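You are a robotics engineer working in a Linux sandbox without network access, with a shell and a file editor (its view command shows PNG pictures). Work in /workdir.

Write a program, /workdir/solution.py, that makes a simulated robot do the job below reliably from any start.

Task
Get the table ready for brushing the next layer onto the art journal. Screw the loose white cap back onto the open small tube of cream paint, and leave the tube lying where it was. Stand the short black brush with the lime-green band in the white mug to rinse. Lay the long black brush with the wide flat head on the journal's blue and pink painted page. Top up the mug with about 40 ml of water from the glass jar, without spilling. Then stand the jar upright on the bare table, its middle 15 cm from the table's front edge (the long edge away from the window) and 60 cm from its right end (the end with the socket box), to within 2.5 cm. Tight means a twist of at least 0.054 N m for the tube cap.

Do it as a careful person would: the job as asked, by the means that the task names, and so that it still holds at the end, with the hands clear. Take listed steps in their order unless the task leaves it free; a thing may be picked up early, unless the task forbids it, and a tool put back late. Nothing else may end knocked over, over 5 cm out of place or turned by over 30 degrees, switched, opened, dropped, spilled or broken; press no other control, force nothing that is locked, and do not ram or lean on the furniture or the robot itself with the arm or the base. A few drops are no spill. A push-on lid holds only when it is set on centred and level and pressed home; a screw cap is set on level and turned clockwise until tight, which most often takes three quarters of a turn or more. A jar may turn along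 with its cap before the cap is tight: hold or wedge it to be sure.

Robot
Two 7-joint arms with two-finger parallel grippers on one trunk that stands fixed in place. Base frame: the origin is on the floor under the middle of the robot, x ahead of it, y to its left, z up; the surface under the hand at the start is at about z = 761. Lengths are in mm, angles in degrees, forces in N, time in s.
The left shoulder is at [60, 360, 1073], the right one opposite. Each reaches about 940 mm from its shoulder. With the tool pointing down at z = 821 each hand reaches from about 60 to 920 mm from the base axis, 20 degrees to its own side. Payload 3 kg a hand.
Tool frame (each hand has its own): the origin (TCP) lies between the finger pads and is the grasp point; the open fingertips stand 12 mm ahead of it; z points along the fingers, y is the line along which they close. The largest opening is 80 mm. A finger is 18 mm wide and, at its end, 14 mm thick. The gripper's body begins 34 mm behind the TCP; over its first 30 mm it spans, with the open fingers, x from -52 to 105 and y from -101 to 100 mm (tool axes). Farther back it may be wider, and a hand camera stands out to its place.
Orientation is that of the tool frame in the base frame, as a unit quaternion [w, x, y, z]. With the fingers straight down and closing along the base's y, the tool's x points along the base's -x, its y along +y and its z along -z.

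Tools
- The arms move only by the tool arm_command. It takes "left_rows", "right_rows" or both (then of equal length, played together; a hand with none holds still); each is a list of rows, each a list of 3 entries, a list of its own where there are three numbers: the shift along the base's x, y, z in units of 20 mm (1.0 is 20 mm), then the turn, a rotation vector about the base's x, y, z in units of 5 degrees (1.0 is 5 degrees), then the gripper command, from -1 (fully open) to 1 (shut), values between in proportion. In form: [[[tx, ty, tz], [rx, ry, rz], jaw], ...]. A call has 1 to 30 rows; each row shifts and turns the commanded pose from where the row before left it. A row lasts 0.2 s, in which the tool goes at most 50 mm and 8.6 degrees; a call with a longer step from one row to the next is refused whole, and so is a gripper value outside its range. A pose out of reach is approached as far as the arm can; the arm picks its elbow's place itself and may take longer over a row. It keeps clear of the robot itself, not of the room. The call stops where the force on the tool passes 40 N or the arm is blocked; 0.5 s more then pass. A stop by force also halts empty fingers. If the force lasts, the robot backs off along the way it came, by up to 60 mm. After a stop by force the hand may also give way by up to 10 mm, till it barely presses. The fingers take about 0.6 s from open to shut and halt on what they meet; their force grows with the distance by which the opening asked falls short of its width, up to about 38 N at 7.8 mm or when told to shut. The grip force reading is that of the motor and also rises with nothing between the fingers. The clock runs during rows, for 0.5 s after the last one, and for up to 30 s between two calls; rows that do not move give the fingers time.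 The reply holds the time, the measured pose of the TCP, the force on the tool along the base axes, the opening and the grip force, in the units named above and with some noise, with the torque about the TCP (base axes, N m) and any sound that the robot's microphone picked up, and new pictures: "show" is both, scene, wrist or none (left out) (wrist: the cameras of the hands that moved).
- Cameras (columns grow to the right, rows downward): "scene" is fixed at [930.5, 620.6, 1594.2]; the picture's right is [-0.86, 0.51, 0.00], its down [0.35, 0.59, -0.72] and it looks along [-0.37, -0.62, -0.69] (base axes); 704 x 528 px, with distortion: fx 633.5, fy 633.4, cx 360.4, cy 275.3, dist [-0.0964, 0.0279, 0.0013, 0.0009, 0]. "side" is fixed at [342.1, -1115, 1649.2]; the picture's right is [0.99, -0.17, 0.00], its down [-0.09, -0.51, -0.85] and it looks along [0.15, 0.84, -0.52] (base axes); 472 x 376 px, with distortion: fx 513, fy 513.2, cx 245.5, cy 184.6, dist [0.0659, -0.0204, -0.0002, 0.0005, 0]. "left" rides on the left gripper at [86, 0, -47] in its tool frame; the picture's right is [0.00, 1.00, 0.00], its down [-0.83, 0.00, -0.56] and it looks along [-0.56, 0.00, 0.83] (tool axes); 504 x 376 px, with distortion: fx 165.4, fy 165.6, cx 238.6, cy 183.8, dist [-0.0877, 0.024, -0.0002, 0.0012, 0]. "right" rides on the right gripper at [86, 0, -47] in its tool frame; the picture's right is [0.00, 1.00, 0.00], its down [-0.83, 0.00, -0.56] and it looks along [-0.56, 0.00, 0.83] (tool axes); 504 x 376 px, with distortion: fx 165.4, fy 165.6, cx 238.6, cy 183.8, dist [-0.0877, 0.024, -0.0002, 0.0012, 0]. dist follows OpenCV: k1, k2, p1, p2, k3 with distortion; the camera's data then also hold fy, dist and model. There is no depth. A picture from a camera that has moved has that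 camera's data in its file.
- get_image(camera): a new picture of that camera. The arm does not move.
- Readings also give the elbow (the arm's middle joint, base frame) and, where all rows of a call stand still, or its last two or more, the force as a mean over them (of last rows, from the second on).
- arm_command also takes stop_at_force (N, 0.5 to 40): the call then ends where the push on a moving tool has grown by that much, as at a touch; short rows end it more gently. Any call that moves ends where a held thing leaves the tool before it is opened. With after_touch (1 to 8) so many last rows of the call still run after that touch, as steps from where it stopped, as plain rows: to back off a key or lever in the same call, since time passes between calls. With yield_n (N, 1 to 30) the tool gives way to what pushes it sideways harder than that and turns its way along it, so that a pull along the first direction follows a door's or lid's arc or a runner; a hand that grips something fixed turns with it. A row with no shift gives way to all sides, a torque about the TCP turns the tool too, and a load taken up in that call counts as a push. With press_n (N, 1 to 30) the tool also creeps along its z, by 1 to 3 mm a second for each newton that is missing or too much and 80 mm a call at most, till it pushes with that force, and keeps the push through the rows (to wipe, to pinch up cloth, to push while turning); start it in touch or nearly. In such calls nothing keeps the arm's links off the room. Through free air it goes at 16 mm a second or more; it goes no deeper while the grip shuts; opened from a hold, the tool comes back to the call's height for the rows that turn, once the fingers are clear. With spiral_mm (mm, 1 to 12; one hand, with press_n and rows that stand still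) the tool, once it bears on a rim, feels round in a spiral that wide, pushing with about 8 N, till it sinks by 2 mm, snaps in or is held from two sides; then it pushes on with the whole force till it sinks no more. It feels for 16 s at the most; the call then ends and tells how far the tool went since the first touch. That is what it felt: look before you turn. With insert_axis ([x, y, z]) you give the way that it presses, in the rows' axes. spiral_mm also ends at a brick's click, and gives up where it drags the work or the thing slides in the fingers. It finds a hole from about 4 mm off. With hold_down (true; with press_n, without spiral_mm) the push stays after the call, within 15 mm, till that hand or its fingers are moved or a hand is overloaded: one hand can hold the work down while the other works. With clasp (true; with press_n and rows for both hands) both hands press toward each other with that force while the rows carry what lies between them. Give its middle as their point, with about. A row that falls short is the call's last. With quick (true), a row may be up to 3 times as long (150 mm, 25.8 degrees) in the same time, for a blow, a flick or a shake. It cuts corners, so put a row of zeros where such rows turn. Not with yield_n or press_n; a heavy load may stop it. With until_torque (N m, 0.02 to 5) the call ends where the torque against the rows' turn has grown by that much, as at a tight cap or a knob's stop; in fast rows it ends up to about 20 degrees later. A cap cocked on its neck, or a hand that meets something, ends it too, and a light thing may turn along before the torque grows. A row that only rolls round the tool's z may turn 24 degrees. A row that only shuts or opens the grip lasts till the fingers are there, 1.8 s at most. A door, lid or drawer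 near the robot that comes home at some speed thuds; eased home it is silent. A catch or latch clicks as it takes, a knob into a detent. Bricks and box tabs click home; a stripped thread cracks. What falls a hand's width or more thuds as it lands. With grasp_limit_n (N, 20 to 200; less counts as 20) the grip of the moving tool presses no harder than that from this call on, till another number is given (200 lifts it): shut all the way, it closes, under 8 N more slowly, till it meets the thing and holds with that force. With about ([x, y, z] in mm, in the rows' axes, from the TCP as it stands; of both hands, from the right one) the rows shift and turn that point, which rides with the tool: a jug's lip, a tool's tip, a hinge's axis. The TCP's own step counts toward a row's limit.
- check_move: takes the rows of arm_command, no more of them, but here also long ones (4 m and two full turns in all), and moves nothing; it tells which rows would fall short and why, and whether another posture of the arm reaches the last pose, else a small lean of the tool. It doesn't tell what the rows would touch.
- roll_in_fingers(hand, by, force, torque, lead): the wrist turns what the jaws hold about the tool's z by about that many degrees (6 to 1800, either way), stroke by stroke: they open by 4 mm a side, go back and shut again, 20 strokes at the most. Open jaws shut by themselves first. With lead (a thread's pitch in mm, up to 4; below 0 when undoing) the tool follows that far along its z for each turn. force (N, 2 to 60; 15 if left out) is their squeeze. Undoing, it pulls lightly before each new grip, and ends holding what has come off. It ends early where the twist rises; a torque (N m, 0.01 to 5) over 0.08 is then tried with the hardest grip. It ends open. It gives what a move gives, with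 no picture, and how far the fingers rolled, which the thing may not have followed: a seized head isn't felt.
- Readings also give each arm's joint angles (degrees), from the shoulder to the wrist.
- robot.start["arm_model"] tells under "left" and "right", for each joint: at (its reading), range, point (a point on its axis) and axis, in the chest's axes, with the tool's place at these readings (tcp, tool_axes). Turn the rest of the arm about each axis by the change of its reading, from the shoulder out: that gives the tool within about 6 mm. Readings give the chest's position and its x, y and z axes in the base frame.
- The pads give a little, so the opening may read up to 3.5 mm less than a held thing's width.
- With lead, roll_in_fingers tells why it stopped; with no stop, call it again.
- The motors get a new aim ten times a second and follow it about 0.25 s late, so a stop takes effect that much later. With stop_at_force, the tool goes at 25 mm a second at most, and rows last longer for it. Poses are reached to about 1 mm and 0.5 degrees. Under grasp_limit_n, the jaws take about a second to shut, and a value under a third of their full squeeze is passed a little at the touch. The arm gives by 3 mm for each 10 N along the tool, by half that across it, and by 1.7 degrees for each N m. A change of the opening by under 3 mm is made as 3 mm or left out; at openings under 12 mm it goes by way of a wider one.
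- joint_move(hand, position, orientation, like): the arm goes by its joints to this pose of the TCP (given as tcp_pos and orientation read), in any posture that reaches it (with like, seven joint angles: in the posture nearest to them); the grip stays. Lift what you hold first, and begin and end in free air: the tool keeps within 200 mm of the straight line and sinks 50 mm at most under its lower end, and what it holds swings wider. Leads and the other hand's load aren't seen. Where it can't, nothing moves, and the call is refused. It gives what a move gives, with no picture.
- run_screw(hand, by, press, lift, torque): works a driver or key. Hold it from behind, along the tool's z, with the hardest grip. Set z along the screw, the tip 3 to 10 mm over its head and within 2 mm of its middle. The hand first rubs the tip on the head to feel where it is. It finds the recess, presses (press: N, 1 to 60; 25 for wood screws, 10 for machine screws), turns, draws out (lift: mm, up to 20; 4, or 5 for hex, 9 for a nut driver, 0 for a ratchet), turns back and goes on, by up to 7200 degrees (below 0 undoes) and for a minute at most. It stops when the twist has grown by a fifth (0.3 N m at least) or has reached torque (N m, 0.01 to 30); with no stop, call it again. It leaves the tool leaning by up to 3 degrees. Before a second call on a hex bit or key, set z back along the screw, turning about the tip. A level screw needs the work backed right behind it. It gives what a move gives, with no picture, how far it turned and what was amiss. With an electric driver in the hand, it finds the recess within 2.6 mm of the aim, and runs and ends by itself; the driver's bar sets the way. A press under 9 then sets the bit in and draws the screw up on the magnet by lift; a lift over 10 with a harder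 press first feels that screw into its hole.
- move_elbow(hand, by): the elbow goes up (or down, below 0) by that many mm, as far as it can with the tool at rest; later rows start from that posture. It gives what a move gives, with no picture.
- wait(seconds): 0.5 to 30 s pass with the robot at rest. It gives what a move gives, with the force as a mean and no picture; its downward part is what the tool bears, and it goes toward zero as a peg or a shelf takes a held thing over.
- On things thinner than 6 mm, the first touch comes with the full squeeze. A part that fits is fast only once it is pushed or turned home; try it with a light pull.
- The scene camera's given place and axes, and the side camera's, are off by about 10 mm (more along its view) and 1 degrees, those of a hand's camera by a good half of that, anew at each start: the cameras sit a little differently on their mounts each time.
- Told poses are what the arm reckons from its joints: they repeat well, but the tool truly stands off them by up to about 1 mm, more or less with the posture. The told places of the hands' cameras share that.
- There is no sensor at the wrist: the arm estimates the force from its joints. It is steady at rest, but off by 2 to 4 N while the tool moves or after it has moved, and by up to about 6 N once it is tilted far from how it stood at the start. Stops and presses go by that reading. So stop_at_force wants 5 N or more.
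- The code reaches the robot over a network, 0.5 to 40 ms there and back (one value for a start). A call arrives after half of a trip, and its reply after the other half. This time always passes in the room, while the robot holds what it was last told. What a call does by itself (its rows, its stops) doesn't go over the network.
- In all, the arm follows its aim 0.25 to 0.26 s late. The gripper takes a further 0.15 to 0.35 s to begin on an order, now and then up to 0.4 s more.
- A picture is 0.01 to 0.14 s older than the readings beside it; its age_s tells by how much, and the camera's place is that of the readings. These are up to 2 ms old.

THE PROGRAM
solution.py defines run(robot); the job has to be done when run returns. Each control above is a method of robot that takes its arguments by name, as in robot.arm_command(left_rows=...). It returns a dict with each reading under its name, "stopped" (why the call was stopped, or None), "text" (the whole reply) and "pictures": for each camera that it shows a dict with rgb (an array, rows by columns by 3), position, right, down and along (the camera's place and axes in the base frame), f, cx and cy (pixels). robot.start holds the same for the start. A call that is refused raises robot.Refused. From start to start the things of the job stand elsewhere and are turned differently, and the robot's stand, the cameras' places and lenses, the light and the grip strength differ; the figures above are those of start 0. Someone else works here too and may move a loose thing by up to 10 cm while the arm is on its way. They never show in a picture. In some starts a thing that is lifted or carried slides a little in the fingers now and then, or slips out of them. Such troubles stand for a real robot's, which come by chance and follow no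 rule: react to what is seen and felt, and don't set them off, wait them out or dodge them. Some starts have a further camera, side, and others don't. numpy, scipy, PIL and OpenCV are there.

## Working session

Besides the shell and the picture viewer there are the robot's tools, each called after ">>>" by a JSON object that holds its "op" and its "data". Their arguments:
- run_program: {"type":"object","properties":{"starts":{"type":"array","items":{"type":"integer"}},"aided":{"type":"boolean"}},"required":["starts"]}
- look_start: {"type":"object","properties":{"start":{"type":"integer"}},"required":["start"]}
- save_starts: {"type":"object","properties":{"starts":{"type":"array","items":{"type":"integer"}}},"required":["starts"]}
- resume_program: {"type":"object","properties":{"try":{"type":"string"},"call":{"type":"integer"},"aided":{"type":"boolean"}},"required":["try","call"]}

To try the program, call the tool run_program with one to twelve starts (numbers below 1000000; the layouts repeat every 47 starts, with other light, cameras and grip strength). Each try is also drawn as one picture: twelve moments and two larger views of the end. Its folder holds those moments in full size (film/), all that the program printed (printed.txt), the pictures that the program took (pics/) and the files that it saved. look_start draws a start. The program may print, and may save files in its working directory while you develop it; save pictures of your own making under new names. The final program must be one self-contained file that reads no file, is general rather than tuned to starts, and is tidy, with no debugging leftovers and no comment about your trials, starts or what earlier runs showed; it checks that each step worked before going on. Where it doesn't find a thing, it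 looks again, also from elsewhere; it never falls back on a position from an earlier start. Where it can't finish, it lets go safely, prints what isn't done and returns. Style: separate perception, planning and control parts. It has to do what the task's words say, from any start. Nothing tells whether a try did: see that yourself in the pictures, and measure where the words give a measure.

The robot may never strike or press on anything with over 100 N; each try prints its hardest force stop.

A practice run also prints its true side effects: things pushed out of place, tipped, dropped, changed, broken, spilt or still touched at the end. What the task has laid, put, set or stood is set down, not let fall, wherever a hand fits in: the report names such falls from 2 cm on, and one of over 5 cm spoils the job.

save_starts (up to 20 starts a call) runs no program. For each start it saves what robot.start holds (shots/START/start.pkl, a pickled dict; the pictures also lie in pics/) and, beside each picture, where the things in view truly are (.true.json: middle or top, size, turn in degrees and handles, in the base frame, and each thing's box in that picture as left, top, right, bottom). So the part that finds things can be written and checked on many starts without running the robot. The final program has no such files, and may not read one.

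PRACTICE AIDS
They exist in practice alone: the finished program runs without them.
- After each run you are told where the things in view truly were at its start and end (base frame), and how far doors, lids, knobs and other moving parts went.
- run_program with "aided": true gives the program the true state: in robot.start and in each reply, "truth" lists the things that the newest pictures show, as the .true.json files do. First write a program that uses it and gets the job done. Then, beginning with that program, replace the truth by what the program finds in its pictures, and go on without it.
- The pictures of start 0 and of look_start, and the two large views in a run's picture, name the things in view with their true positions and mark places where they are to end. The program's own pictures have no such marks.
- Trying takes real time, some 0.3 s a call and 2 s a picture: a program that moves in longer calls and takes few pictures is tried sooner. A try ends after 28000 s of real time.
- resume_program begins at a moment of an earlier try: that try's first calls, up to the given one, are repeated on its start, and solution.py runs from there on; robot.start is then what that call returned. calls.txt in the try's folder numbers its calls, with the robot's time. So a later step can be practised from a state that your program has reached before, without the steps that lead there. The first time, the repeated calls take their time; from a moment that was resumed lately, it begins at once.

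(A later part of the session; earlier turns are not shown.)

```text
truly, at the start (base frame, mm): small cream paint tube middle [430.0, 380.0, 772.0], turned -90.0 degrees; lime-banded brush middle [942.0, 188.0, 766.0], turned 94.0 degrees; rinsing mug middle [686.0, 20.0, 810.0], turned 90.0 degrees; wide flat brush middle [615.0, -53.0, 767.0], turned 1.0 degrees; art journal middle [667.0, 322.0, 766.0], turned -89.0 degrees; water jar middle [823.0, -12.0, 825.0], turned 162.0 degrees; table front top [345.0, 300.0, 760.0], turned -90.0 degrees; heat tool switch middle [736.0, -171.0, 816.0], slid to 0.0 (shut 0.0, open 12.0); clip lever middle [670.0, 401.0, 777.0], turned to -1.5 degrees (shut -31.0, open 30.0); pink grid ruler middle [524.0, 429.0, 762.0], turned -91.0 degrees; painted page middle [667.0, 323.0, 771.0], turned to -0.0 degrees (shut 0.0, open 180.0); bulldog clip middle [669.0, 410.0, 769.0], turned -89.0 degrees; heat tool middle [742.0, -170.0, 786.0], turned 2.0 degrees; wide flat brush bristles middle [730.0, -51.0, 766.0], turned to 0.1 degrees (shut -45.0, open 45.0); large pink paint tube middle [682.0, 487.0, 774.0], turned -82.0 degrees; tube cap middle [400.0, 240.0, 769.0], turned -90.0 degrees
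truly, at the end (base frame, mm): small cream paint tube middle [429.0, 379.0, 772.0], turned -91.0 degrees; lime-banded brush middle [693.0, 39.0, 843.0], turned -59.0 degrees; rinsing mug middle [686.0, 20.0, 810.0], turned 90.0 degrees; wide flat brush middle [663.0, 313.0, 777.0], turned 34.0 degrees; art journal middle [667.0, 322.0, 766.0], turned -89.0 degrees; water jar middle [371.0, 53.0, 824.0], turned -178.0 degrees; table front top [345.0, 300.0, 760.0], turned -90.0 degrees; tube cap middle [495.0, 378.0, 781.0], turned 74.0 degrees; pink grid ruler middle [524.0, 429.0, 762.0], turned -91.0 degrees; ribbon offcut middle [573.0, 571.0, 762.0], its own corners [[555.0, 588.0, 762.0], [578.0, 550.0, 762.0], [591.0, 555.0, 762.0], [568.0, 593.0, 762.0]], 100% lying open
truly, parts that move: heat tool switch slides from 0 (shut) to 12 (open) mm: 0 at the start, 0 to 0 on the way, 0 at the end; clip lever turns from -31 (shut) to 30 (open) degrees: -1.5 at the start, -31 to -1.5 on the way, -1.5 at the end; painted page turns from 0 (shut) to 180 (open) degrees: -0 at the start, -0 to -0 on the way, -0 at the end; wide flat brush bristles turns from -45 (shut) to 45 (open) degrees: 0.1 at the start, -2.7 to 0.1 on the way, 0.1 at the end; cream paint dab slides from 0 (shut) to 1 (open) mm: -0 at the start, -0 to -0 on the way, -0 at the end; peach paint dab slides from 0 (shut) to 1 (open) mm: -0 at the start, -0 to -0 on the way, -0 at the end; pink paint dab slides from 0 (shut) to 1 (open) mm: -0 at the start, -0 to -0 on the way, -0 at the end; red paint dab slides from 0 (shut) to 1 (open) mm: -0 at the start, -0 to -0 on the way, -0 at the end
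  dbg follow relocate jar lost Spot(x=823.3, y=-11.3, yaw=0.0)
  STOP 61 arm_command stopped in row 9 (right hand): the held thing left the tool; the commanded pose is now the measured one
trouble: the cap slipped out of the fingers
  STOP 139 arm_command stopped in row 7 (left hand): the held thing left the tool; the commanded pose is now the measured one
trouble: the tube slipped out of the fingers
  dbg follow relocate jar lost Spot(x=823.3, y=-11.3, yaw=0.0)
  STOP 239 roll_in_fingers the twist at the wrist rose to the torque asked for
  dbg follow relocate short brush moved Spot(x=956.4943790365081, y=201.08773233787855, yaw=117.59074443204942)
  STOP 389 arm_command stopped in row 6 (left hand): the held thing left the tool; the commanded pose is now the measured one
trouble: the long brush slipped out of the fingers
  dbg owed 40.0 188.4
  dbg owed -5.8 142.5
all done
cpu 102

start 78: the program ran to its end; ended at 590 s after 333 calls; force stops 0; side effects: none; picture: runs/037_start78/film.png
truly, at the start (base frame, mm): small cream paint tube middle [480.0, 130.0, 772.0], turned -90.0 degrees; lime-banded brush middle [688.0, -21.0, 766.0], turned 1.0 degrees; rinsing mug middle [955.0, -148.0, 810.0], turned 47.0 degrees; wide flat brush middle [647.0, -191.0, 767.0], turned 0.0 degrees; art journal middle [717.0, 72.0, 766.0], turned -89.0 degrees; water jar middle [696.0, -280.0, 825.0], turned 158.0 degrees; table front top [395.0, 50.0, 760.0], turned -90.0 degrees; cream paint dab middle [639.0, -112.0, 765.0], slid to -0.0 (shut 0.0, open 1.0); peach paint dab middle [665.0, -118.0, 765.0], slid to -0.0 (shut 0.0, open 1.0); pink grid ruler middle [574.0, 179.0, 762.0], turned -91.0 degrees; tube cap middle [450.0, -10.0, 769.0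], turned -90.0 degrees; pink paint dab middle [686.0, -121.0, 765.0], slid to -0.0 (shut 0.0, open 1.0); ribbon offcut middle [623.0, 321.0, 762.0], its own corners [[605.0, 338.0, 762.0], [629.0, 299.0, 762.0], [641.0, 304.0, 762.0], [618.0, 343.0, 762.0]], 100% lying open
truly, at the end (base frame, mm): small cream paint tube middle [480.0, 130.0, 772.0], turned -90.0 degrees; lime-banded brush middle [976.0, -139.0, 843.0], turned -100.0 degrees; rinsing mug middle [955.0, -148.0, 810.0], turned 47.0 degrees; wide flat brush middle [709.0, 69.0, 777.0], turned 28.0 degrees; art journal middle [716.0, 74.0, 766.0], turned -89.0 degrees; water jar middle [421.0, -196.0, 824.0], turned -124.0 degrees; table front top [395.0, 50.0, 760.0], turned -90.0 degrees; white canvas board middle [612.0, 580.0, 761.0], turned -87.0 degrees
truly, parts that move: cream paint dab slides from 0 (shut) to 1 (open) mm: -0 at the start, -0 to -0 on the way, -0 at the end; peach paint dab slides from 0 (shut) to 1 (open) mm: -0 at the start, -0 to -0 on the way, -0 at the end; pink paint dab slides from 0 (shut) to 1 (open) mm: -0 at the start, -0 to -0 on the way, -0 at the end; clip lever turns from -31 (shut) to 30 (open) degrees: -1.5 at the start, -31 to -1.2 on the way, -31 at the end; painted page turns from 0 (shut) to 180 (open) degrees: -0 at the start, -0 to -0 on the way, -0 at the end; lime-banded brush bristles turns from -45 (shut) to 45 (open) degrees: 0.1 at the start, -0.5 to 0.1 on the way, -0.5 at the end; red paint dab slides from 0 (shut) to 1 (open) mm: -0 at the start, -0 to -0 on the way, -0 at the end; wide flat brush bristles turns from -45 (shut) to 45 (open) degrees: 0.1 at the start, -1.6 to 0.1 on the way, 0.1 at the end
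  STOP 92 roll_in_fingers the twist at the wrist rose to the torque asked for
  MOVED lime-banded brush [688.0, -21.0, 766.0] 1.0 -> [641.0, -35.0, 766.0] 4.0 call 115 hands [-338.  551.  345.] [-58.  -9. 139.]
  dbg follow relocate short brush lost Spot(x=693.7, y=-21.400000000000002, yaw=1.5347083798147048)
trouble: the short brush is no longer where it was
  MOVED lime-banded brush [967.0, -159.0, 860.0] -89.0 -> [976.0, -139.0, 843.0] -100.0 call 192 hands [-617.  689.  251.] [-6. 11. 59.]
  dbg owed 40.0 241.0
  dbg owed -4.1 196.8
all done
cpu 61

start 79: the program ran to its end; ended at 493 s after 282 calls; force stops 0; side effects: none; picture: runs/037_start79/film.png
truly, at the start (base frame, mm): small cream paint tube middle [430.0, 180.0, 772.0], turned -90.0 degrees; lime-banded brush middle [638.0, 29.0, 766.0], turned 1.0 degrees; rinsing mug middle [833.0, 5.0, 810.0], turned -100.0 degrees; wide flat brush middle [714.0, -220.0, 767.0], turned -10.0 degrees; art journal middle [667.0, 122.0, 766.0], turned -89.0 degrees; water jar middle [912.0, -210.0, 825.0], turned -139.0 degrees; table front top [345.0, 100.0, 760.0], turned -90.0 degrees; heat tool switch middle [736.0, -371.0, 816.0], slid to 0.0 (shut 0.0, open 12.0); pink paint dab middle [636.0, -71.0, 765.0], slid to -0.0 (shut 0.0, open 1.0); red paint dab middle [663.0, -71.0, 765.0], slid to -0.0 (shut 0.0, open 1.0); pink grid ruler middle [524.0, 229.0, 762.0], turned -91.0 degrees; peach paint dab middle [615.0, -68.0, 765.0], slid to -0.0 (shut 0.0, open 1.0); heat tool middle [742.0, -371.0, 786.0], turned 2.0 degrees; cream paint dab middle [589.0, -62.0, 765.0], slid to -0.0 (shut 0.0, open 1.0); paint palette middle [659.0, -56.0, 762.0], turned -92.0 degrees; clip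 lever middle [670.0, 201.0, 777.0], turned to -1.5 degrees (shut -31.0, open 30.0)
truly, at the end (base frame, mm): small cream paint tube middle [431.0, 179.0, 772.0], turned -90.0 degrees; lime-banded brush middle [835.0, 18.0, 843.0], turned -152.0 degrees; rinsing mug middle [833.0, 5.0, 810.0], turned -100.0 degrees; wide flat brush middle [652.0, 125.0, 777.0], turned 22.0 degrees; art journal middle [667.0, 122.0, 766.0], turned -89.0 degrees; water jar middle [371.0, -148.0, 824.0], turned -174.0 degrees; table front top [345.0, 100.0, 760.0], turned -90.0 degrees; white canvas board middle [562.0, 630.0, 761.0], turned -87.0 degrees; ribbon offcut middle [573.0, 371.0, 762.0], its own corners [[555.0, 388.0, 762.0], [579.0, 349.0, 762.0], [591.0, 355.0, 762.0], [568.0, 393.0, 762.0]], 100% lying open
truly, parts that move: heat tool switch slides from 0 (shut) to 12 (open) mm: 0 at the start, 0 to 0 on the way, 0 at the end; pink paint dab slides from 0 (shut) to 1 (open) mm: -0 at the start, -0 to -0 on the way, -0 at the end; red paint dab slides from 0 (shut) to 1 (open) mm: -0 at the start, -0 to -0 on the way, -0 at the end; peach paint dab slides from 0 (shut) to 1 (open) mm: -0 at the start, -0 to -0 on the way, -0 at the end; cream paint dab slides from 0 (shut) to 1 (open) mm: -0 at the start, -0 to -0 on the way, -0 at the end; clip lever turns from -31 (shut) to 30 (open) degrees: -1.5 at the start, -31 to -1.4 on the way, -31 at the end; painted page turns from 0 (shut) to 180 (open) degrees: -0 at the start, -0 to -0 on the way, -0 at the end; lime-banded brush bristles turns from -45 (shut) to 45 (open) degrees: 0.1 at the start, -0.5 to 0.1 on the way, -0.4 at the end
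  STOP 92 roll_in_fingers the twist at the wrist rose to the torque asked for
  dbg follow relocate mug lost Spot(x=815.3, y=9.100000000000001, yaw=-12.0)
  dbg owed 40.0 207.0
  dbg owed 2.7 169.7
all done
cpu 43

start 80: the program ran to its end; ended at 795 s after 457 calls; force stops 0; side effects: none; picture: runs/037_start80/film.png
truly, at the start (base frame, mm): small cream paint tube middle [480.0, 130.0, 772.0], turned -90.0 degrees; lime-banded brush middle [688.0, -21.0, 766.0], turned 1.0 degrees; rinsing mug middle [883.0, -45.0, 810.0], turned -100.0 degrees; wide flat brush middle [830.0, -265.0, 767.0], turned -151.0 degrees; art journal middle [717.0, 72.0, 766.0], turned -89.0 degrees; water jar middle [867.0, -140.0, 825.0], turned -112.0 degrees; table front top [395.0, 50.0, 760.0], turned -90.0 degrees; pink grid ruler middle [574.0, 179.0, 762.0], turned -91.0 degrees; wide flat brush bristles middle [730.0, -321.0, 766.0], turned to 0.1 degrees (shut -45.0, open 45.0); ribbon offcut middle [623.0, 321.0, 762.0], its own corners [[605.0, 338.0, 762.0], [629.0, 299.0, 762.0], [641.0, 304.0, 762.0], [618.0, 343.0, 762.0]], 100% lying open; heat tool switch middle [786.0, -421.0, 816.0], slid to 0.0 (shut 0.0, open 12.0); tube cap middle [450.0, -10.0, 769.0], turned -90.0 degrees; clip lever middle [720.0, 151.0, 777.0], turned to -1.5 degrees (shut -31.0, open 30.0); cream paint dab middle [639.0, -112.0, 765.0], slid to -0.0 (shut 0.0, open 1.0); peach paint dab middle [665.0, -118.0, 765.0], slid to -0.0 (shut 0.0, open 1.0); bulldog clip middle [719.0, 160.0, 769.0], turned -89.0 degrees
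truly, at the end (base frame, mm): small cream paint tube middle [472.0, 129.0, 772.0], turned -90.0 degrees; lime-banded brush middle [868.0, -20.0, 843.0], turned -94.0 degrees; rinsing mug middle [883.0, -45.0, 810.0], turned -100.0 degrees; wide flat brush middle [716.0, 84.0, 777.0], turned -145.0 degrees; art journal middle [717.0, 71.0, 766.0], turned -89.0 degrees; water jar middle [423.0, -201.0, 824.0], turned -49.0 degrees; table front top [395.0, 50.0, 760.0], turned -90.0 degrees; white canvas board middle [612.0, 580.0, 761.0], turned -87.0 degrees
truly, parts that move: wide flat brush bristles turns from -45 (shut) to 45 (open) degrees: 0.1 at the start, -1.8 to 0.1 on the way, 0.1 at the end; heat tool switch slides from 0 (shut) to 12 (open) mm: 0 at the start, 0 to 0 on the way, 0 at the end; clip lever turns from -31 (shut) to 30 (open) degrees: -1.5 at the start, -31 to -1.4 on the way, -31 at the end; cream paint dab slides from 0 (shut) to 1 (open) mm: -0 at the start, -0 to -0 on the way, -0 at the end; peach paint dab slides from 0 (shut) to 1 (open) mm: -0 at the start, -0 to -0 on the way, -0 at the end; painted page turns from 0 (shut) to 180 (open) degrees: -0 at the start, -0 to -0 on the way, -0 at the end; lime-banded brush bristles turns from -45 (shut) to 45 (open) degrees: 0.1 at the start, -0.4 to 0.1 on the way, -0.4 at the end; pink paint dab slides from 0 (shut) to 1 (open) mm: -0 at the start, -0 to -0 on the way, -0 at the end
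  dbg follow relocate mug lost Spot(x=865.0999999999999, y=-41.599999999999994, yaw=-12.0)
  STOP 61 arm_command stopped in row 6 (right hand): the held thing left the tool; the commanded pose is now the measured one
trouble: the cap slipped out of the fingers
  dbg follow relocate mug lost Spot(x=865.2, y=-41.599999999999994, yaw=-12.0)
  STOP 155 roll_in_fingers the twist at the wrist rose to the torque asked for
  dbg follow relocate tube moved Spot(x=619.5744974835126, y=51.596954135095544, yaw=93.6324664606081)
trouble: the tube is not where it was put
  MOVED wide flat brush [830.0, -265.0, 767.0] -151.0 -> [880.0, -247.0, 767.0] -152.0 call 257 hands [-480.  795.  344.] [-11.  -6. 138.]
  dbg follow relocate long brush moved Spot(x=870.8787977501606, y=-253.57370549192586, yaw=-152.52253517072432)
  STOP 276 arm_command stopped in row 6 (right hand): the held thing left the tool; the commanded pose is now the measured one
trouble: the long brush slipped out of the fingers
  dbg owed 40.0 208.7
  dbg owed -2.1 166.6
all done
cpu 87

start 94: the program ran to its end; ended at 578 s after 330 calls; force stops 0; side effects: none; picture: runs/037_start94/film.png
truly, at the start (base frame, mm): small cream paint tube middle [430.0, 180.0, 772.0], turned -90.0 degrees; lime-banded brush middle [638.0, 29.0, 766.0], turned 1.0 degrees; rinsing mug middle [902.0, 109.0, 810.0], turned -10.0 degrees; wide flat brush middle [841.0, -218.0, 767.0], turned 156.0 degrees; art journal middle [667.0, 122.0, 766.0], turned -89.0 degrees; water jar middle [872.0, -33.0, 825.0], turned 26.0 degrees; table front top [345.0, 100.0, 760.0], turned -90.0 degrees; pink grid ruler middle [524.0, 229.0, 762.0], turned -91.0 degrees; clip lever middle [670.0, 201.0, 777.0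], turned to -1.5 degrees (shut -31.0, open 30.0); bulldog clip middle [669.0, 210.0, 769.0], turned -89.0 degrees; painted page middle [667.0, 123.0, 771.0], turned to -0.0 degrees (shut 0.0, open 180.0); large pink paint tube middle [682.0, 287.0, 774.0], turned -82.0 degrees; ribbon offcut middle [573.0, 371.0, 762.0], its own corners [[555.0, 388.0, 762.0], [578.0, 350.0, 762.0], [591.0, 355.0, 762.0], [568.0, 393.0, 762.0]], 100% lying open; tube cap middle [400.0, 40.0, 769.0], turned -90.0 degrees; tube cap middle [743.0, 258.0, 779.0], turned 100.0 degrees; large peach paint tube middle [686.0, 340.0, 774.0], turned -90.0 degrees
truly, at the end (base frame, mm): small cream paint tube middle [429.0, 177.0, 772.0], turned -91.0 degrees; lime-banded brush middle [911.0, 109.0, 843.0], turned -121.0 degrees; rinsing mug middle [902.0, 109.0, 810.0], turned -10.0 degrees; wide flat brush middle [677.0, 124.0, 777.0], turned -153.0 degrees; art journal middle [667.0, 122.0, 766.0], turned -89.0 degrees; water jar middle [373.0, -149.0, 824.0], turned 1.0 degrees; table front top [345.0, 100.0, 760.0], turned -90.0 degrees; white canvas board middle [562.0, 630.0, 761.0], turned -87.0 degrees; ribbon offcut middle [573.0, 371.0, 762.0], its own corners [[555.0, 388.0, 762.0], [578.0, 350.0, 762.0], [591.0, 355.0, 762.0], [568.0, 393.0, 762.0]], 100% lying open
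truly, parts that move: clip lever turns from -31 (shut) to 30 (open) degrees: -1.5 at the start, -31 to -1.5 on the way, -31 at the end; painted page turns from 0 (shut) to 180 (open) degrees: -0 at the start, -0 to -0 on the way, -0 at the end; cream paint dab slides from 0 (shut) to 1 (open) mm: -0 at the start, -0 to -0 on the way, -0 at the end; lime-banded brush bristles turns from -45 (shut) to 45 (open) degrees: 0.1 at the start, -0.5 to 0.1 on the way, -0.4 at the end; peach paint dab slides from 0 (shut) to 1 (open) mm: -0 at the start, -0 to -0 on the way, -0 at the end; pink paint dab slides from 0 (shut) to 1 (open) mm: -0 at the start, -0 to -0 on the way, -0 at the end; red paint dab slides from 0 (shut) to 1 (open) mm: -0 at the start, -0 to -0 on the way, -0 at the end; wide flat brush bristles turns from -45 (shut) to 45 (open) degrees: 0.1 at the start, -1.2 to 0.1 on the way, 0.1 at the end
  STOP 92 roll_in_fingers the twist at the wrist rose to the torque asked for
  MOVED lime-banded brush [638.0, 29.0, 766.0] 1.0 -> [692.0, 16.0, 766.0] 6.0 call 114 hands [-59. -10. 138.] [-288. -558.  345.]
  MOVED lime-banded brush [692.0, 16.0, 766.0] 6.0 -> [714.0, 11.0, 766.0] 7.0 call 115 hands [-114.    4.   48.] [-342. -546.  345.]
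  dbg follow relocate short brush lost Spot(x=644.7710154260476, y=28.400404334255732, yaw=1.1296527003088253)
trouble: the short brush is no longer where it was
  dbg owed 40.0 178.2
  dbg owed -4.1 134.1
all done
cpu 59
```

```bash
cd /workdir && cat runs/037_start77/dbg.txt | cut -c1-200 | head -150; cat runs/037_start77/printed.txt | head -30; ls runs/037_start77
```

```text
44   dbg take_in best_fit page [666.9 322.    1.2] 0.62
44   dbg take_in best_fit mug [703.7  20.8   0. ] 0.68
44   dbg take_in best_fit jar [823.3 -11.3   0. ] 0.47
44   dbg take_in best_fit tube [428.5 379.7   0. ] 0.84
44   dbg take_in best_fit cap [400.  240.5   0. ] 0.81
44   dbg take_in best_fit long brush [623.  -52.2   1.2] 0.68
44   dbg take_in best_fit short brush [940.8 194.4  94.6] 0.7
49   dbg relocate best_fit jar [684.1 144.9   0. ] 0.32
49   dbg follow relocate jar lost Spot(x=823.3, y=-11.3, yaw=0.0)
58   dbg fetch feel right -0.3
59   dbg fetch shut right 34.4 18.9
61   STOP 61 arm_command stopped in row 9 (right hand): the held thing left the tool; the commanded pose is now the measured one
62 trouble: the cap slipped out of the fingers
107   dbg take_in best_fit page [667.2 322.    1.4] 0.61
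107   dbg take_in best_fit mug [703.7  20.7   0. ] 0.68
107   dbg take_in best_fit jar [823.3 -11.3   0. ] 0.47
107   dbg take_in best_fit tube [428.8 379.8   0. ] 0.84
107   dbg take_in best_fit cap [393.5 104.3   0. ] 0.75
107   dbg take_in best_fit long brush [623.  -52.2   1.2] 0.67
107   dbg take_in best_fit short brush [940.8 194.7  94.3] 0.7
121   dbg fetch feel right -0.6
122   dbg fetch shut right 35.1 18.7
128   dbg relocate best_fit jar [824.4 -13.6   0. ] 0.33
131   dbg relocate best_fit mug [ 706.2   18.3 -180. ] 0.45
134   dbg relocate best_fit tube [ 4.303e+02  3.791e+02 -3.000e-01] 0.6
137   dbg fetch feel left 0.6
138   dbg fetch shut left 39.6 18.6
139   STOP 139 arm_command stopped in row 7 (left hand): the held thing left the tool; the commanded pose is now the measured one
140 trouble: the tube slipped out of the fingers
143   dbg put_cap_down feel right 0.1
191   dbg take_in best_fit page [ 666.9  322.  -178.6] 0.61
191   dbg take_in best_fit mug [703.7  20.7   0. ] 0.68
191   dbg take_in best_fit jar [823.3 -11.3   0. ] 0.47
191   dbg take_in best_fit tube [421.2 375.8  -3.1] 0.85
191   dbg take_in best_fit cap [ 396.5 -190.5    0. ] 0.82
191   dbg take_in best_fit long brush [622.6 -52.3   1.2] 0.67
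191   dbg take_in best_fit short brush [940.8 194.4  94.6] 0.7
196   dbg relocate best_fit jar [823.8 -11.6   0. ] 0.52
205   dbg fetch feel right 0.4
206   dbg fetch shut right 34.4 18.2
212   dbg relocate best_fit jar [834.1  10.    0. ] 0.34
212   dbg follow relocate jar lost Spot(x=823.3, y=-11.3, yaw=0.0)
215   dbg relocate best_fit mug [ 705.4   19.2 -180. ] 0.43
218   dbg relocate best_fit tube [422.3 375.7  -3. ] 0.61
221   dbg fetch feel left 0.2
222   dbg fetch shut left 40.0 18.3
235   dbg set_cap_on_neck find_neck [0.6 0.4 1.5]
237   dbg set_cap_on_neck feel right 7.9
239   STOP 239 roll_in_fingers the twist at the wrist rose to the torque asked for
239   dbg screw_on call 463.0
247   dbg put_tube_home feel left 2.9
252   dbg relocate best_fit mug [ 707.3   15.6 -180. ] 0.34
263   dbg fetch_brush brush_grip short brush [ 50.   -37.     0.    -4.55  60.  ] [-0. -0.  0.]
265   dbg reach_beside_brush feel left 3.2
266   dbg fetch_brush shut left 0.0 0.6
270   dbg relocate best_fit short brush [956.5 201.1 117.6] 0.83
270   dbg follow relocate short brush moved Spot(x=956.4943790365081, y=201.08773233787855, yaw=117.59074443204942)
281   dbg fetch_brush brush_grip short brush [ 30.   -30.     0.    -4.55  35.  ] [-0. -0.  0.]
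283   dbg reach_beside_brush feel left 3.2
284   dbg fetch_brush shut left 0.4 0.0
299   dbg fetch_brush brush_grip short brush [ 30.   -30.     0.    -4.55  20.  ] [-0. -0.  0.]
301   dbg reach_beside_brush feel left 3.4
302   dbg fetch_brush shut left 5.9 19.3
317   dbg fetch_brush brush_grip short brush [ 30. -37.   0.   0.  20.] [-0. -0.  0.]
319   dbg reach_beside_brush feel left 3.2
320   dbg fetch_brush shut left 7.4 28.3
329   dbg lay_brush feel left 0.3
340   dbg relocate best_fit jar [822.5 -12.1   0. ] 0.29
346   dbg fetch_brush brush_grip short brush [152.   0.   0.   0.   0.] [0. 0. 0.]
348   dbg reach_beside_brush feel right 2.5
349   dbg fetch_brush shut right 5.5 18.7
356   dbg relocate best_fit jar [824.1 -10.2   0. ] 0.47
364   dbg stand_short_brush feel right -0.1
377   dbg relocate best_fit jar [823.5 -12.1   0. ] 0.4
380   dbg relocate best_fit mug [ 704.    20.7 -180. ] 0.51
383   dbg fetch_brush brush_grip long brush [135.  12.   0.   0.   0.] [-0.  0.  0.]
385   dbg reach_beside_brush feel left 3.4
386   dbg fetch_brush shut left 8.1 25.2
389   STOP 389 arm_command stopped in row 6 (left hand): the held thing left the tool; the commanded pose is now the measured one
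390 trouble: the long brush slipped out of the fingers
434   dbg take_in best_fit page [ 667.1  321.7 -178.9] 0.6
434   dbg take_in best_fit mug [703.6  20.7   0. ] 0.71
434   dbg take_in best_fit jar [823.3 -11.3   0. ] 0.47
434   dbg take_in best_fit tube [ 4.272e+02  3.785e+02 -4.000e-01] 0.85
434   dbg take_in best_fit long brush [620.9 -50.6   3.1] 0.66
434   dbg take_in best_fit short brush [582.8 -52.    3.7] 0.4
476   dbg take_in best_fit page [666.9 322.    1.2] 0.61
476   dbg take_in best_fit mug [703.7  20.7   0. ] 0.72
476   dbg take_in best_fit jar [823.3 -11.3   0. ] 0.46
476   dbg take_in best_fit tube [427.2 378.7  -0.5] 0.83
476   dbg take_in best_fit long brush [620.9 -50.6   2.9] 0.67
482   dbg relocate best_fit jar [822.9 -11.6   0. ] 0.4
488   dbg fetch_brush brush_grip long brush [135.   0.   0.   0.   0.] [-0.  0.  0.]
490   dbg reach_beside_brush feel left 3.4
491   dbg fetch_brush shut left 10.7 19.0
507   dbg lay_brush feel left 0.5
518   dbg lay_long_brush feel left 3.9
526   dbg relocate best_fit jar [822.2 -12.8   0. ] 0.39
535   dbg water_in_jar water_level 59.3
538   dbg water_in_jar water_level 59.1
541   dbg water_in_jar water_level 59.2
542   dbg owed 40.0 188.4
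557   dbg fetch feel right 0.5
558   dbg fetch shut right 71.0 19.0
559   dbg fetch shut right 71.0 37.2
562   dbg check_jar find_held_jar [ 2.  -0.5 -0.6]
566   dbg check_jar find_held_jar [-0.7  0.4  0.4]
569   dbg check_jar find_held_jar [-0.2  0.4  0.1]
577   dbg put_jar_at_goal find_held_jar [ 0.3 -0.3 -0.4]
580   dbg stand_jar feel right 7.9
602   dbg water_in_jar water_level 46.1
605   dbg water_in_jar water_level 45.5
608   dbg water_in_jar water_level 45.4
609   dbg owed -5.8 142.5
611 all done
611 cpu 102
  dbg follow relocate jar lost Spot(x=823.3, y=-11.3, yaw=0.0)
  STOP 61 arm_command stopped in row 9 (right hand): the held thing left the tool; the commanded pose is now the measured one
trouble: the cap slipped out of the fingers
  STOP 139 arm_command stopped in row 7 (left hand): the held thing left the tool; the commanded pose is now the measured one
trouble: the tube slipped out of the fingers
  dbg follow relocate jar lost Spot(x=823.3, y=-11.3, yaw=0.0)
  STOP 239 roll_in_fingers the twist at the wrist rose to the torque asked for
  dbg follow relocate short brush moved Spot(x=956.4943790365081, y=201.08773233787855, yaw=117.59074443204942)
  STOP 389 arm_command stopped in row 6 (left hand): the held thing left the tool; the commanded pose is now the measured one
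trouble: the long brush slipped out of the fingers
  dbg owed 40.0 188.4
  dbg owed -5.8 142.5
all done
cpu 102
calls.txt
dbg.txt
film
film.png
log.pkl
looks.pkl
pics
printed.txt
solution.py
```

View /workdir/runs/037_start77/film.png

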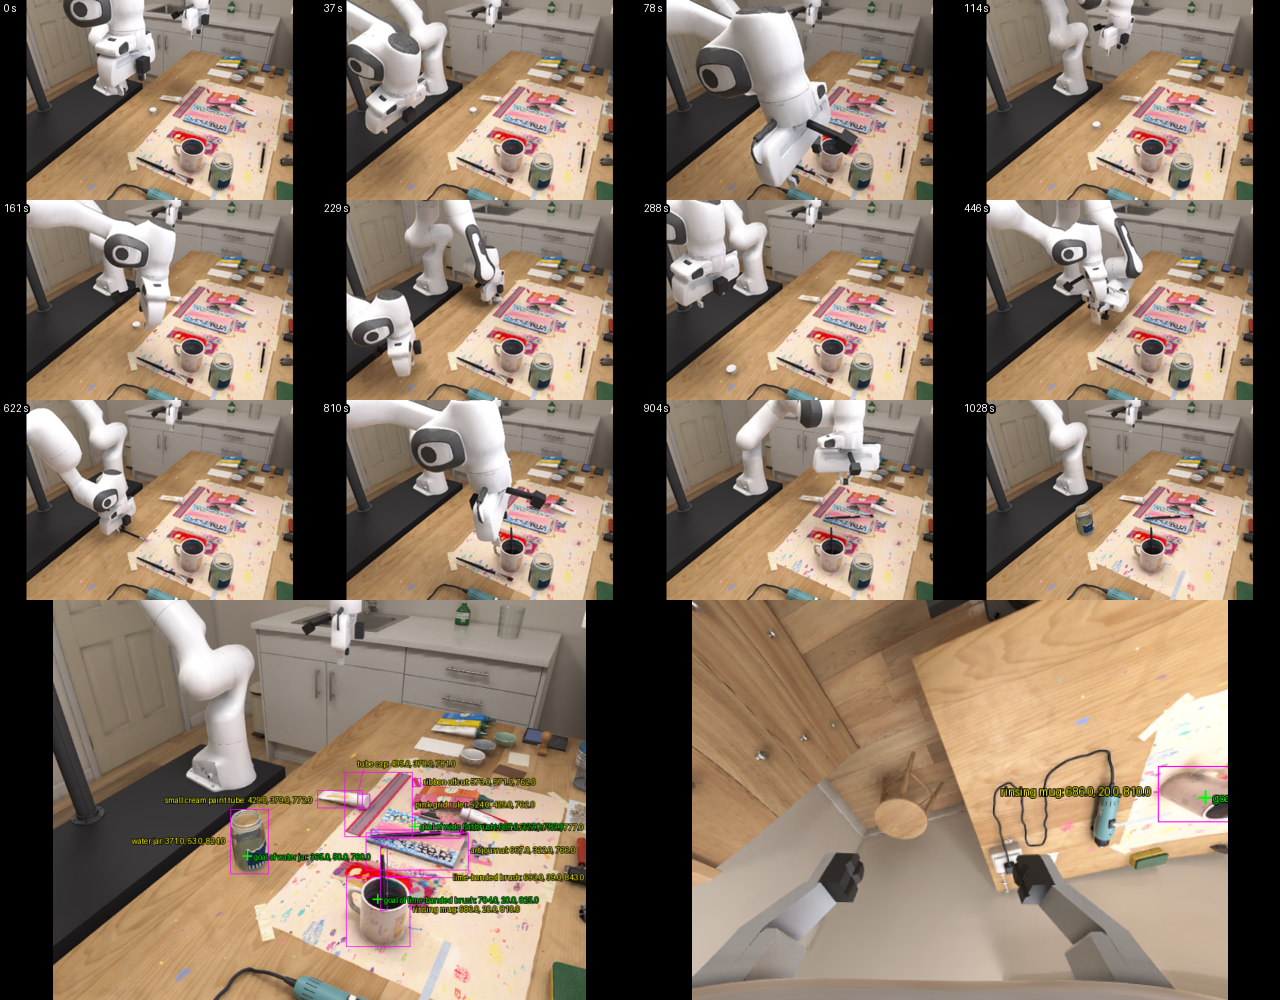

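```bash
cd /workdir && cat tmp/t63.py; python tmp/t63.py 37_77 "spare clip" 1 611 | head -40; python tmp/t63.py 37_77 "lime-banded brush" 240 330 | head -40; sed -n 255,330p runs/037_start77/calls.txt | cut -c1-160
```

```text
import sys; sys.path.insert(0,'/workdir/dev')
from pv import *
S=Set(sys.argv[1]); name=sys.argv[2]; a,b=map(int,sys.argv[3:5])
for i,l in enumerate(S.L):
    if a<=l['call']<=b:
        T=S.truth(i); t=[v for k,v in T.items() if name in k]
        print(l['call'],l['where'][-2:],l.get('side'),l['pose'][:3,3].round(), [np.round(x['centre']) for x in t])
6 ['survey', 'look_around'] left [ 410.  250. 1006.] []
9 ['survey', 'look_around'] left [ 560.  110. 1007.] []
12 ['survey', 'look_around'] left [ 650.  351. 1006.] []
15 ['survey', 'look_around'] left [ 740.  109. 1006.] []
20 ['survey', 'look_around'] left [ 800.  200. 1006.] []
27 ['survey', 'look_around'] right [ 400. -190. 1006.] []
30 ['survey', 'look_around'] right [ 400. -450. 1006.] []
33 ['survey', 'look_around'] right [ 640. -330. 1006.] []
36 ['survey', 'look_around'] right [ 570.  -70. 1006.] []
39 ['survey', 'look_around'] right [ 760.  -90. 1006.] []
44 ['survey', 'look_around'] right [ 799. -260. 1006.] []
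49 ['fetch', 'close_in'] right [ 400.  241. 1091.] []
52 ['fetch', 'close_in'] right [400. 240. 910.] []
55 ['fetch', 'close_in'] right [400. 240. 819.] []
69 ['survey', 'look_around'] left [ 411.  251. 1006.] []
72 ['survey', 'look_around'] left [ 559.  110. 1006.] []
75 ['survey', 'look_around'] left [ 650.  349. 1006.] []
78 ['survey', 'look_around'] left [ 740.  110. 1006.] []
83 ['survey', 'look_around'] left [ 800.  199. 1006.] []
90 ['survey', 'look_around'] right [ 400. -190. 1005.] []
93 ['survey', 'look_around'] right [ 400. -450. 1006.] []
96 ['survey', 'look_around'] right [ 640. -330. 1006.] []
99 ['survey', 'look_around'] right [ 570.  -70. 1006.] []
102 ['survey', 'look_around'] right [ 760.  -90. 1006.] []
107 ['survey', 'look_around'] right [ 800. -260. 1006.] []
112 ['fetch', 'close_in'] right [ 393.  104. 1091.] []
115 ['fetch', 'close_in'] right [394. 104. 909.] []
118 ['fetch', 'close_in'] right [394. 104. 820.] []
128 ['fetch', 'close_in'] left [ 447.  380. 1091.] []
131 ['fetch', 'close_in'] left [447. 380. 921.] []
134 ['fetch', 'close_in'] left [447. 380. 830.] []
153 ['survey', 'look_around'] left [ 410.  250. 1007.] []
156 ['survey', 'look_around'] left [ 560.  110. 1006.] []
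159 ['survey', 'look_around'] left [ 651.  350. 1006.] []
162 ['survey', 'look_around'] left [ 740.  110. 1006.] []
167 ['survey', 'look_around'] left [ 800.  200. 1006.] []
174 ['survey', 'look_around'] right [ 400. -191. 1006.] []
177 ['survey', 'look_around'] right [ 400. -450. 1006.] []
180 ['survey', 'look_around'] right [ 640. -330. 1006.] []
183 ['survey', 'look_around'] right [ 570.  -70. 1006.] []
252 ['cap_tube', 'put_tube_home'] left [448. 380. 891.] [array([942., 188., 766.]), array([936., 274., 765.])]
257 ['fetch_brush', 'close_in'] left [ 753.  258. 1091.] [array([942., 188., 766.]), array([936., 274., 765.])]
260 ['fetch_brush', 'close_in'] left [936. 231. 911.] [array([942., 188., 766.]), array([936., 274., 765.])]
263 ['fetch_brush', 'close_in'] left [937. 232. 819.] [array([942., 188., 766.]), array([936., 274., 765.])]
270 ['stand_short_brush', 'fetch_brush'] left [935. 232. 904.] [array([959., 197., 765.]), array([919., 274., 766.])]
275 ['fetch_brush', 'close_in'] left [ 755.  273. 1091.] [array([959., 197., 765.]), array([919., 274., 766.])]
278 ['fetch_brush', 'close_in'] left [929. 251. 909.] [array([959., 197., 765.]), array([919., 274., 766.])]
281 ['fetch_brush', 'close_in'] left [929. 251. 819.] [array([959., 197., 765.]), array([919., 274., 766.])]
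288 ['stand_short_brush', 'fetch_brush'] left [928. 251. 904.] [array([970., 205., 765.]), array([916., 273., 766.])]
293 ['fetch_brush', 'close_in'] left [ 755.  275. 1091.] [array([970., 205., 765.]), array([916., 273., 766.])]
296 ['fetch_brush', 'close_in'] left [930. 253. 909.] [array([970., 205., 765.]), array([916., 273., 766.])]
299 ['fetch_brush', 'close_in'] left [931. 253. 819.] [array([970., 205., 765.]), array([916., 273., 766.])]
306 ['stand_short_brush', 'fetch_brush'] left [929. 252. 905.] [array([982., 216., 766.]), array([913., 269., 768.])]
311 ['fetch_brush', 'close_in'] left [ 755.  276. 1091.] [array([982., 216., 766.]), array([913., 269., 768.])]
314 ['fetch_brush', 'close_in'] left [932. 255. 907.] [array([982., 216., 766.]), array([913., 269., 768.])]
317 ['fetch_brush', 'close_in'] left [932. 254. 817.] [array([982., 216., 766.]), array([913., 269., 768.])]
322 ['stand_short_brush', 'fetch_brush'] left [932. 253. 776.] [array([993., 234., 765.]), array([910., 261., 768.])]
255 486.4 s arm_command
256 487.4 s wait
257 487.4 s get_image
258 489.5 s arm_command
259 490.6 s wait
260 490.6 s get_image
261 492.1 s arm_command
262 493.1 s wait
263 493.1 s get_image
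264 494.2 s arm_command
265 498.1 s arm_command
266 501.0 s arm_command
267 503.1 s arm_command
268 505.4 s arm_command
269 506.4 s wait
270 506.4 s get_image
271 509.8 s arm_command
272 511.1 s joint_move
273 512.6 s arm_command
274 513.6 s wait
275 513.6 s get_image
276 515.8 s arm_command
277 516.8 s wait
278 516.8 s get_image
279 517.9 s arm_command
280 518.9 s wait
281 518.9 s get_image
282 520.0 s arm_command
283 523.5 s arm_command
284 526.0 s arm_command
285 528.2 s arm_command
286 530.5 s arm_command
287 531.5 s wait
288 531.5 s get_image
289 534.6 s arm_command
290 535.4 s joint_move
291 536.9 s arm_command
292 537.9 s wait
293 538.0 s get_image
294 540.1 s arm_command
295 541.1 s wait
296 541.1 s get_image
297 542.6 s arm_command
298 543.6 s wait
299 543.6 s get_image
300 544.8 s arm_command
301 548.2 s arm_command
302 551.2 s arm_command
303 553.1 s arm_command
304 555.4 s arm_command
305 556.4 s wait
306 556.4 s get_image
307 559.4 s arm_command
308 561.0 s joint_move
309 562.1 s arm_command
310 563.1 s wait
311 563.1 s get_image
312 565.4 s arm_command
313 566.4 s wait
314 566.5 s get_image
315 568.0 s arm_command
316 569.0 s wait
317 569.0 s get_image
318 570.1 s arm_command
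319 574.1 s arm_command
320 576.2 s arm_command
321 577.2 s wait
322 577.2 s get_image
323 578.9 s arm_command
324 582.3 s arm_command
325 588.1 s joint_move
326 590.0 s arm_command
327 590.9 s arm_command
328 593.0 s arm_command
329 595.7 s arm_command
330 597.2 s arm_command
```

```bash
cd /workdir && grep -n "^def \|^class \|^    def " src/p3_planning.py src/p4_control.py | cut -c1-140
```

```text
src/p3_planning.py:19:def box_points(low, high, spacing):
src/p3_planning.py:34:def finger_points(opening):
src/p3_planning.py:44:class Arm:
src/p3_planning.py:47:    def __init__(self, model, chest, side):
src/p3_planning.py:57:    def forward(self, q):
src/p3_planning.py:68:    def approach(self, q, goal, rounds):
src/p3_planning.py:82:    def postures(self, goals, swivels=0.0, twists=0.0):
src/p3_planning.py:93:    def strain(self, q, joints):
src/p3_planning.py:101:    def reaches(self, goals):
src/p3_planning.py:110:class Relief:
src/p3_planning.py:116:    def __init__(self, scene, without=()):
src/p3_planning.py:130:    def add_thing(self, name, spot):
src/p3_planning.py:146:    def add_rod(self, a, b, radius):
src/p3_planning.py:151:    def lift(self, where, height):
src/p3_planning.py:154:    def grow(self, height, sideways, upwards):
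src/p3_planning.py:159:    def risk(self, points, costs, floor):
src/p3_planning.py:167:    def hand_risk(self, poses, opening):
src/p3_planning.py:171:    def load_risk(self, poses, load):
src/p3_planning.py:174:    def arm_risk(self, joints):
src/p3_planning.py:179:    def is_free(self, points):
src/p3_planning.py:184:class Options:
src/p3_planning.py:197:    def subset(self, chosen):
src/p3_planning.py:201:    def risk(self, relief, poses, names):
src/p3_planning.py:205:    def screened(self, relief):
src/p3_planning.py:214:    def traced(self, relief, q, names):
src/p3_planning.py:228:    def cost_if_drifting(self, relief, q):
src/p3_planning.py:238:class Route:
src/p3_planning.py:248:def entries(table, index):
src/p3_planning.py:252:def feasible_routes(options, relief, posture=None, batches=4, size=60):
src/p3_planning.py:287:def eased_steps(path, shift, spin):
src/p3_planning.py:298:def parking_pose(arm):
src/p3_planning.py:303:def overhead(arm, poses, height):
src/p3_planning.py:314:def descent(arm, final, approach):
src/p3_planning.py:320:def cheapest(route_lists):
src/p3_planning.py:324:def with_sequel(routes, kind_of, sequel):
src/p3_planning.py:339:def posture_kind(route, stage):
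src/p3_planning.py:343:def waiting_pose(scene):
src/p3_planning.py:348:def neck_viewpoints(neck):
src/p3_planning.py:354:def plan_cap_grip(arm, scene):
src/p3_planning.py:364:def tube_grip(scene, tube):
src/p3_planning.py:368:def tube_transfer(level, other, round_about):
src/p3_planning.py:379:def tube_options(arm, poses, cost, held):
src/p3_planning.py:386:def plan_tube_grip(arm, scene):
src/p3_planning.py:398:def plan_tube_return(arm, scene, start, posture, held, home):
src/p3_planning.py:407:def plan_tube_laying(arm, scene, held, home):
src/p3_planning.py:414:def plan_tube_shift(arms, scene, home):
src/p3_planning.py:427:def brush_grip(scene, name, shape):
src/p3_planning.py:450:def brush_opening(skew):
src/p3_planning.py:454:def shove_by_turning(relief, grips, held, skew):
src/p3_planning.py:461:def brush_grip_options(arm, scene, relief, name, from_tip, cost_of, skew):
src/p3_planning.py:472:def rod_points(ends):
src/p3_planning.py:476:def brush_hull(name, held):
src/p3_planning.py:481:def plan_laying(arm, scene, name, held, middles, yaws, cost):
src/p3_planning.py:497:def plan_laying_aside(arm, scene, name, held):
src/p3_planning.py:506:def plan_laying_on_page(arm, scene, held):
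src/p3_planning.py:514:def plan_head_touch(arms, scene):
src/p3_planning.py:527:def leaning_brush(scene, azimuth, lean):
src/p3_planning.py:534:def standing_options(arm, scene, held, azimuth_costs):
src/p3_planning.py:554:def plan_standing(arm, scene, held, azimuth_costs, relief=None):
src/p3_planning.py:559:def plan_brush_grip(arms, scene, name, from_tip, cost_of, sequel, skews=(0.0,)):
src/p3_planning.py:568:def plan_short_brush_grip(arms, scene, azimuth_costs):
src/p3_planning.py:575:def plan_any_brush_grip(arms, scene, name):
src/p3_planning.py:581:def plan_long_brush_grip(arms, scene):
src/p3_planning.py:586:def jar_grips(yaw, pitch):
src/p3_planning.py:592:def tipped_jar(scene, direction, tilt, in_jar, aside, back=14.0, least=20.0):
src/p3_planning.py:607:def pouring_options(arm, scene):
src/p3_planning.py:632:def with_jar_setting(arms, scene, routes, last):
src/p3_planning.py:638:def pouring_routes(arms, scene, relief, **search):
src/p3_planning.py:642:def plan_pouring(arms, scene):
src/p3_planning.py:646:def plan_look_into_jar(arms, scene):
src/p3_planning.py:658:def fetching_routes(arms, scene, relief):
src/p3_planning.py:670:def plan_jar_fetching(arms, scene):
src/p3_planning.py:674:def leaning_costs(scene, routes, count):
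src/p3_planning.py:688:def rate_leaning_sides(arms, scene, count=12):
src/p3_planning.py:698:def backed_off(grips):
src/p3_planning.py:702:def plan_jar_setting(arm, scene, start, posture, in_jar, goal):
src/p3_planning.py:719:def jar_volume(tilt, surface):
src/p3_planning.py:727:def brimful(tilt):
src/p3_planning.py:732:def brim_tilt(volume):
src/p3_planning.py:736:def poured(volume, tilts):
src/p3_planning.py:745:def tilt_shortfall(volume, tilts, amount):
src/p3_planning.py:751:def pouring_tilts(volume, amount):
src/p4_control.py:19:class Mishap(Exception):
src/p4_control.py:23:class Refusal(Mishap):
src/p4_control.py:28:class Load:
src/p4_control.py:37:class Hand:
src/p4_control.py:40:    def __init__(self, robot, readings, side):
src/p4_control.py:48:    def reading(self, name):
src/p4_control.py:52:    def pose(self):
src/p4_control.py:56:    def posture(self):
src/p4_control.py:60:    def width(self):
src/p4_control.py:63:    def call(self, control, **arguments):
src/p4_control.py:76:    def check_load(self):
src/p4_control.py:86:    def command(self, rows, **options):
src/p4_control.py:89:    def stay(self, count, **options):
src/p4_control.py:92:    def rows_through(self, poses):
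src/p4_control.py:96:    def can_play(self, poses):
src/p4_control.py:99:    def play(self, poses, **options):
src/p4_control.py:108:    def glide(self, *goals, shift=45.0, spin=8.0):
src/p4_control.py:115:    def feel(self, goal, slow, force=6.0):
src/p4_control.py:124:    def move_joints(self, goal, posture=None):
src/p4_control.py:132:    def swing(self, goal, posture=None):
src/p4_control.py:140:    def open(self, width):
src/p4_control.py:144:    def shut(self, limit=GENTLE_GRIP):
src/p4_control.py:149:    def let_go(self):
src/p4_control.py:154:    def rise(self):
src/p4_control.py:166:    def park(self):
src/p4_control.py:172:    def picture(self, pause):
src/p4_control.py:177:class Job:
src/p4_control.py:180:    def __init__(self, robot):
src/p4_control.py:190:    def persist(self, step):
src/p4_control.py:203:    def finish(self):
src/p4_control.py:217:    def put_all_down(self):
src/p4_control.py:226:    def look(self, hand, pause=0.5):
src/p4_control.py:233:    def survey(self):
src/p4_control.py:243:    def look_around(self, hand, stops):
src/p4_control.py:257:    def make_way_for(self, hand):
src/p4_control.py:262:    def enter(self, route, name):
src/p4_control.py:272:    def close_in(self, name, plan):
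src/p4_control.py:294:    def fetch(self, name, plan, least, most):
src/p4_control.py:316:    def confirm(self, name, hand, expected, reach, views):
src/p4_control.py:324:    def cap_tube(self):
src/p4_control.py:341:    def set_cap_on_neck(self, turner, holder):
src/p4_control.py:358:    def screw_on(self, turner, holder):
src/p4_control.py:372:    def put_cap_down(self, hand):
src/p4_control.py:380:    def shift_tube_home(self):
src/p4_control.py:383:    def put_tube_home(self, hand):
src/p4_control.py:399:    def fetch_brush(self, name, plan):
src/p4_control.py:418:    def reach_beside_brush(hand, grip, to_journal):
src/p4_control.py:428:    def lay_brush(self, hand, route, correction):
src/p4_control.py:439:    def lay_brush_aside(self, hand):
src/p4_control.py:444:    def stand_short_brush(self):
src/p4_control.py:468:    def lay_long_brush(self):
src/p4_control.py:484:    def pour_and_set_jar(self):
src/p4_control.py:500:    def water_in_jar(self):
src/p4_control.py:513:    def move_jar_to_goal(self):
src/p4_control.py:516:    def pour(self, tilts):
src/p4_control.py:532:    def check_jar(self, hand):
src/p4_control.py:540:    def check_jar_and_mug(self, hand, planned_mug):
src/p4_control.py:545:    def tip_jar(self, hand, route, planned_mug, tilts):
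src/p4_control.py:565:    def put_jar_at_goal(self, hand):
src/p4_control.py:581:    def stand_jar(hand, final):
src/p4_control.py:589:def run(robot):
```

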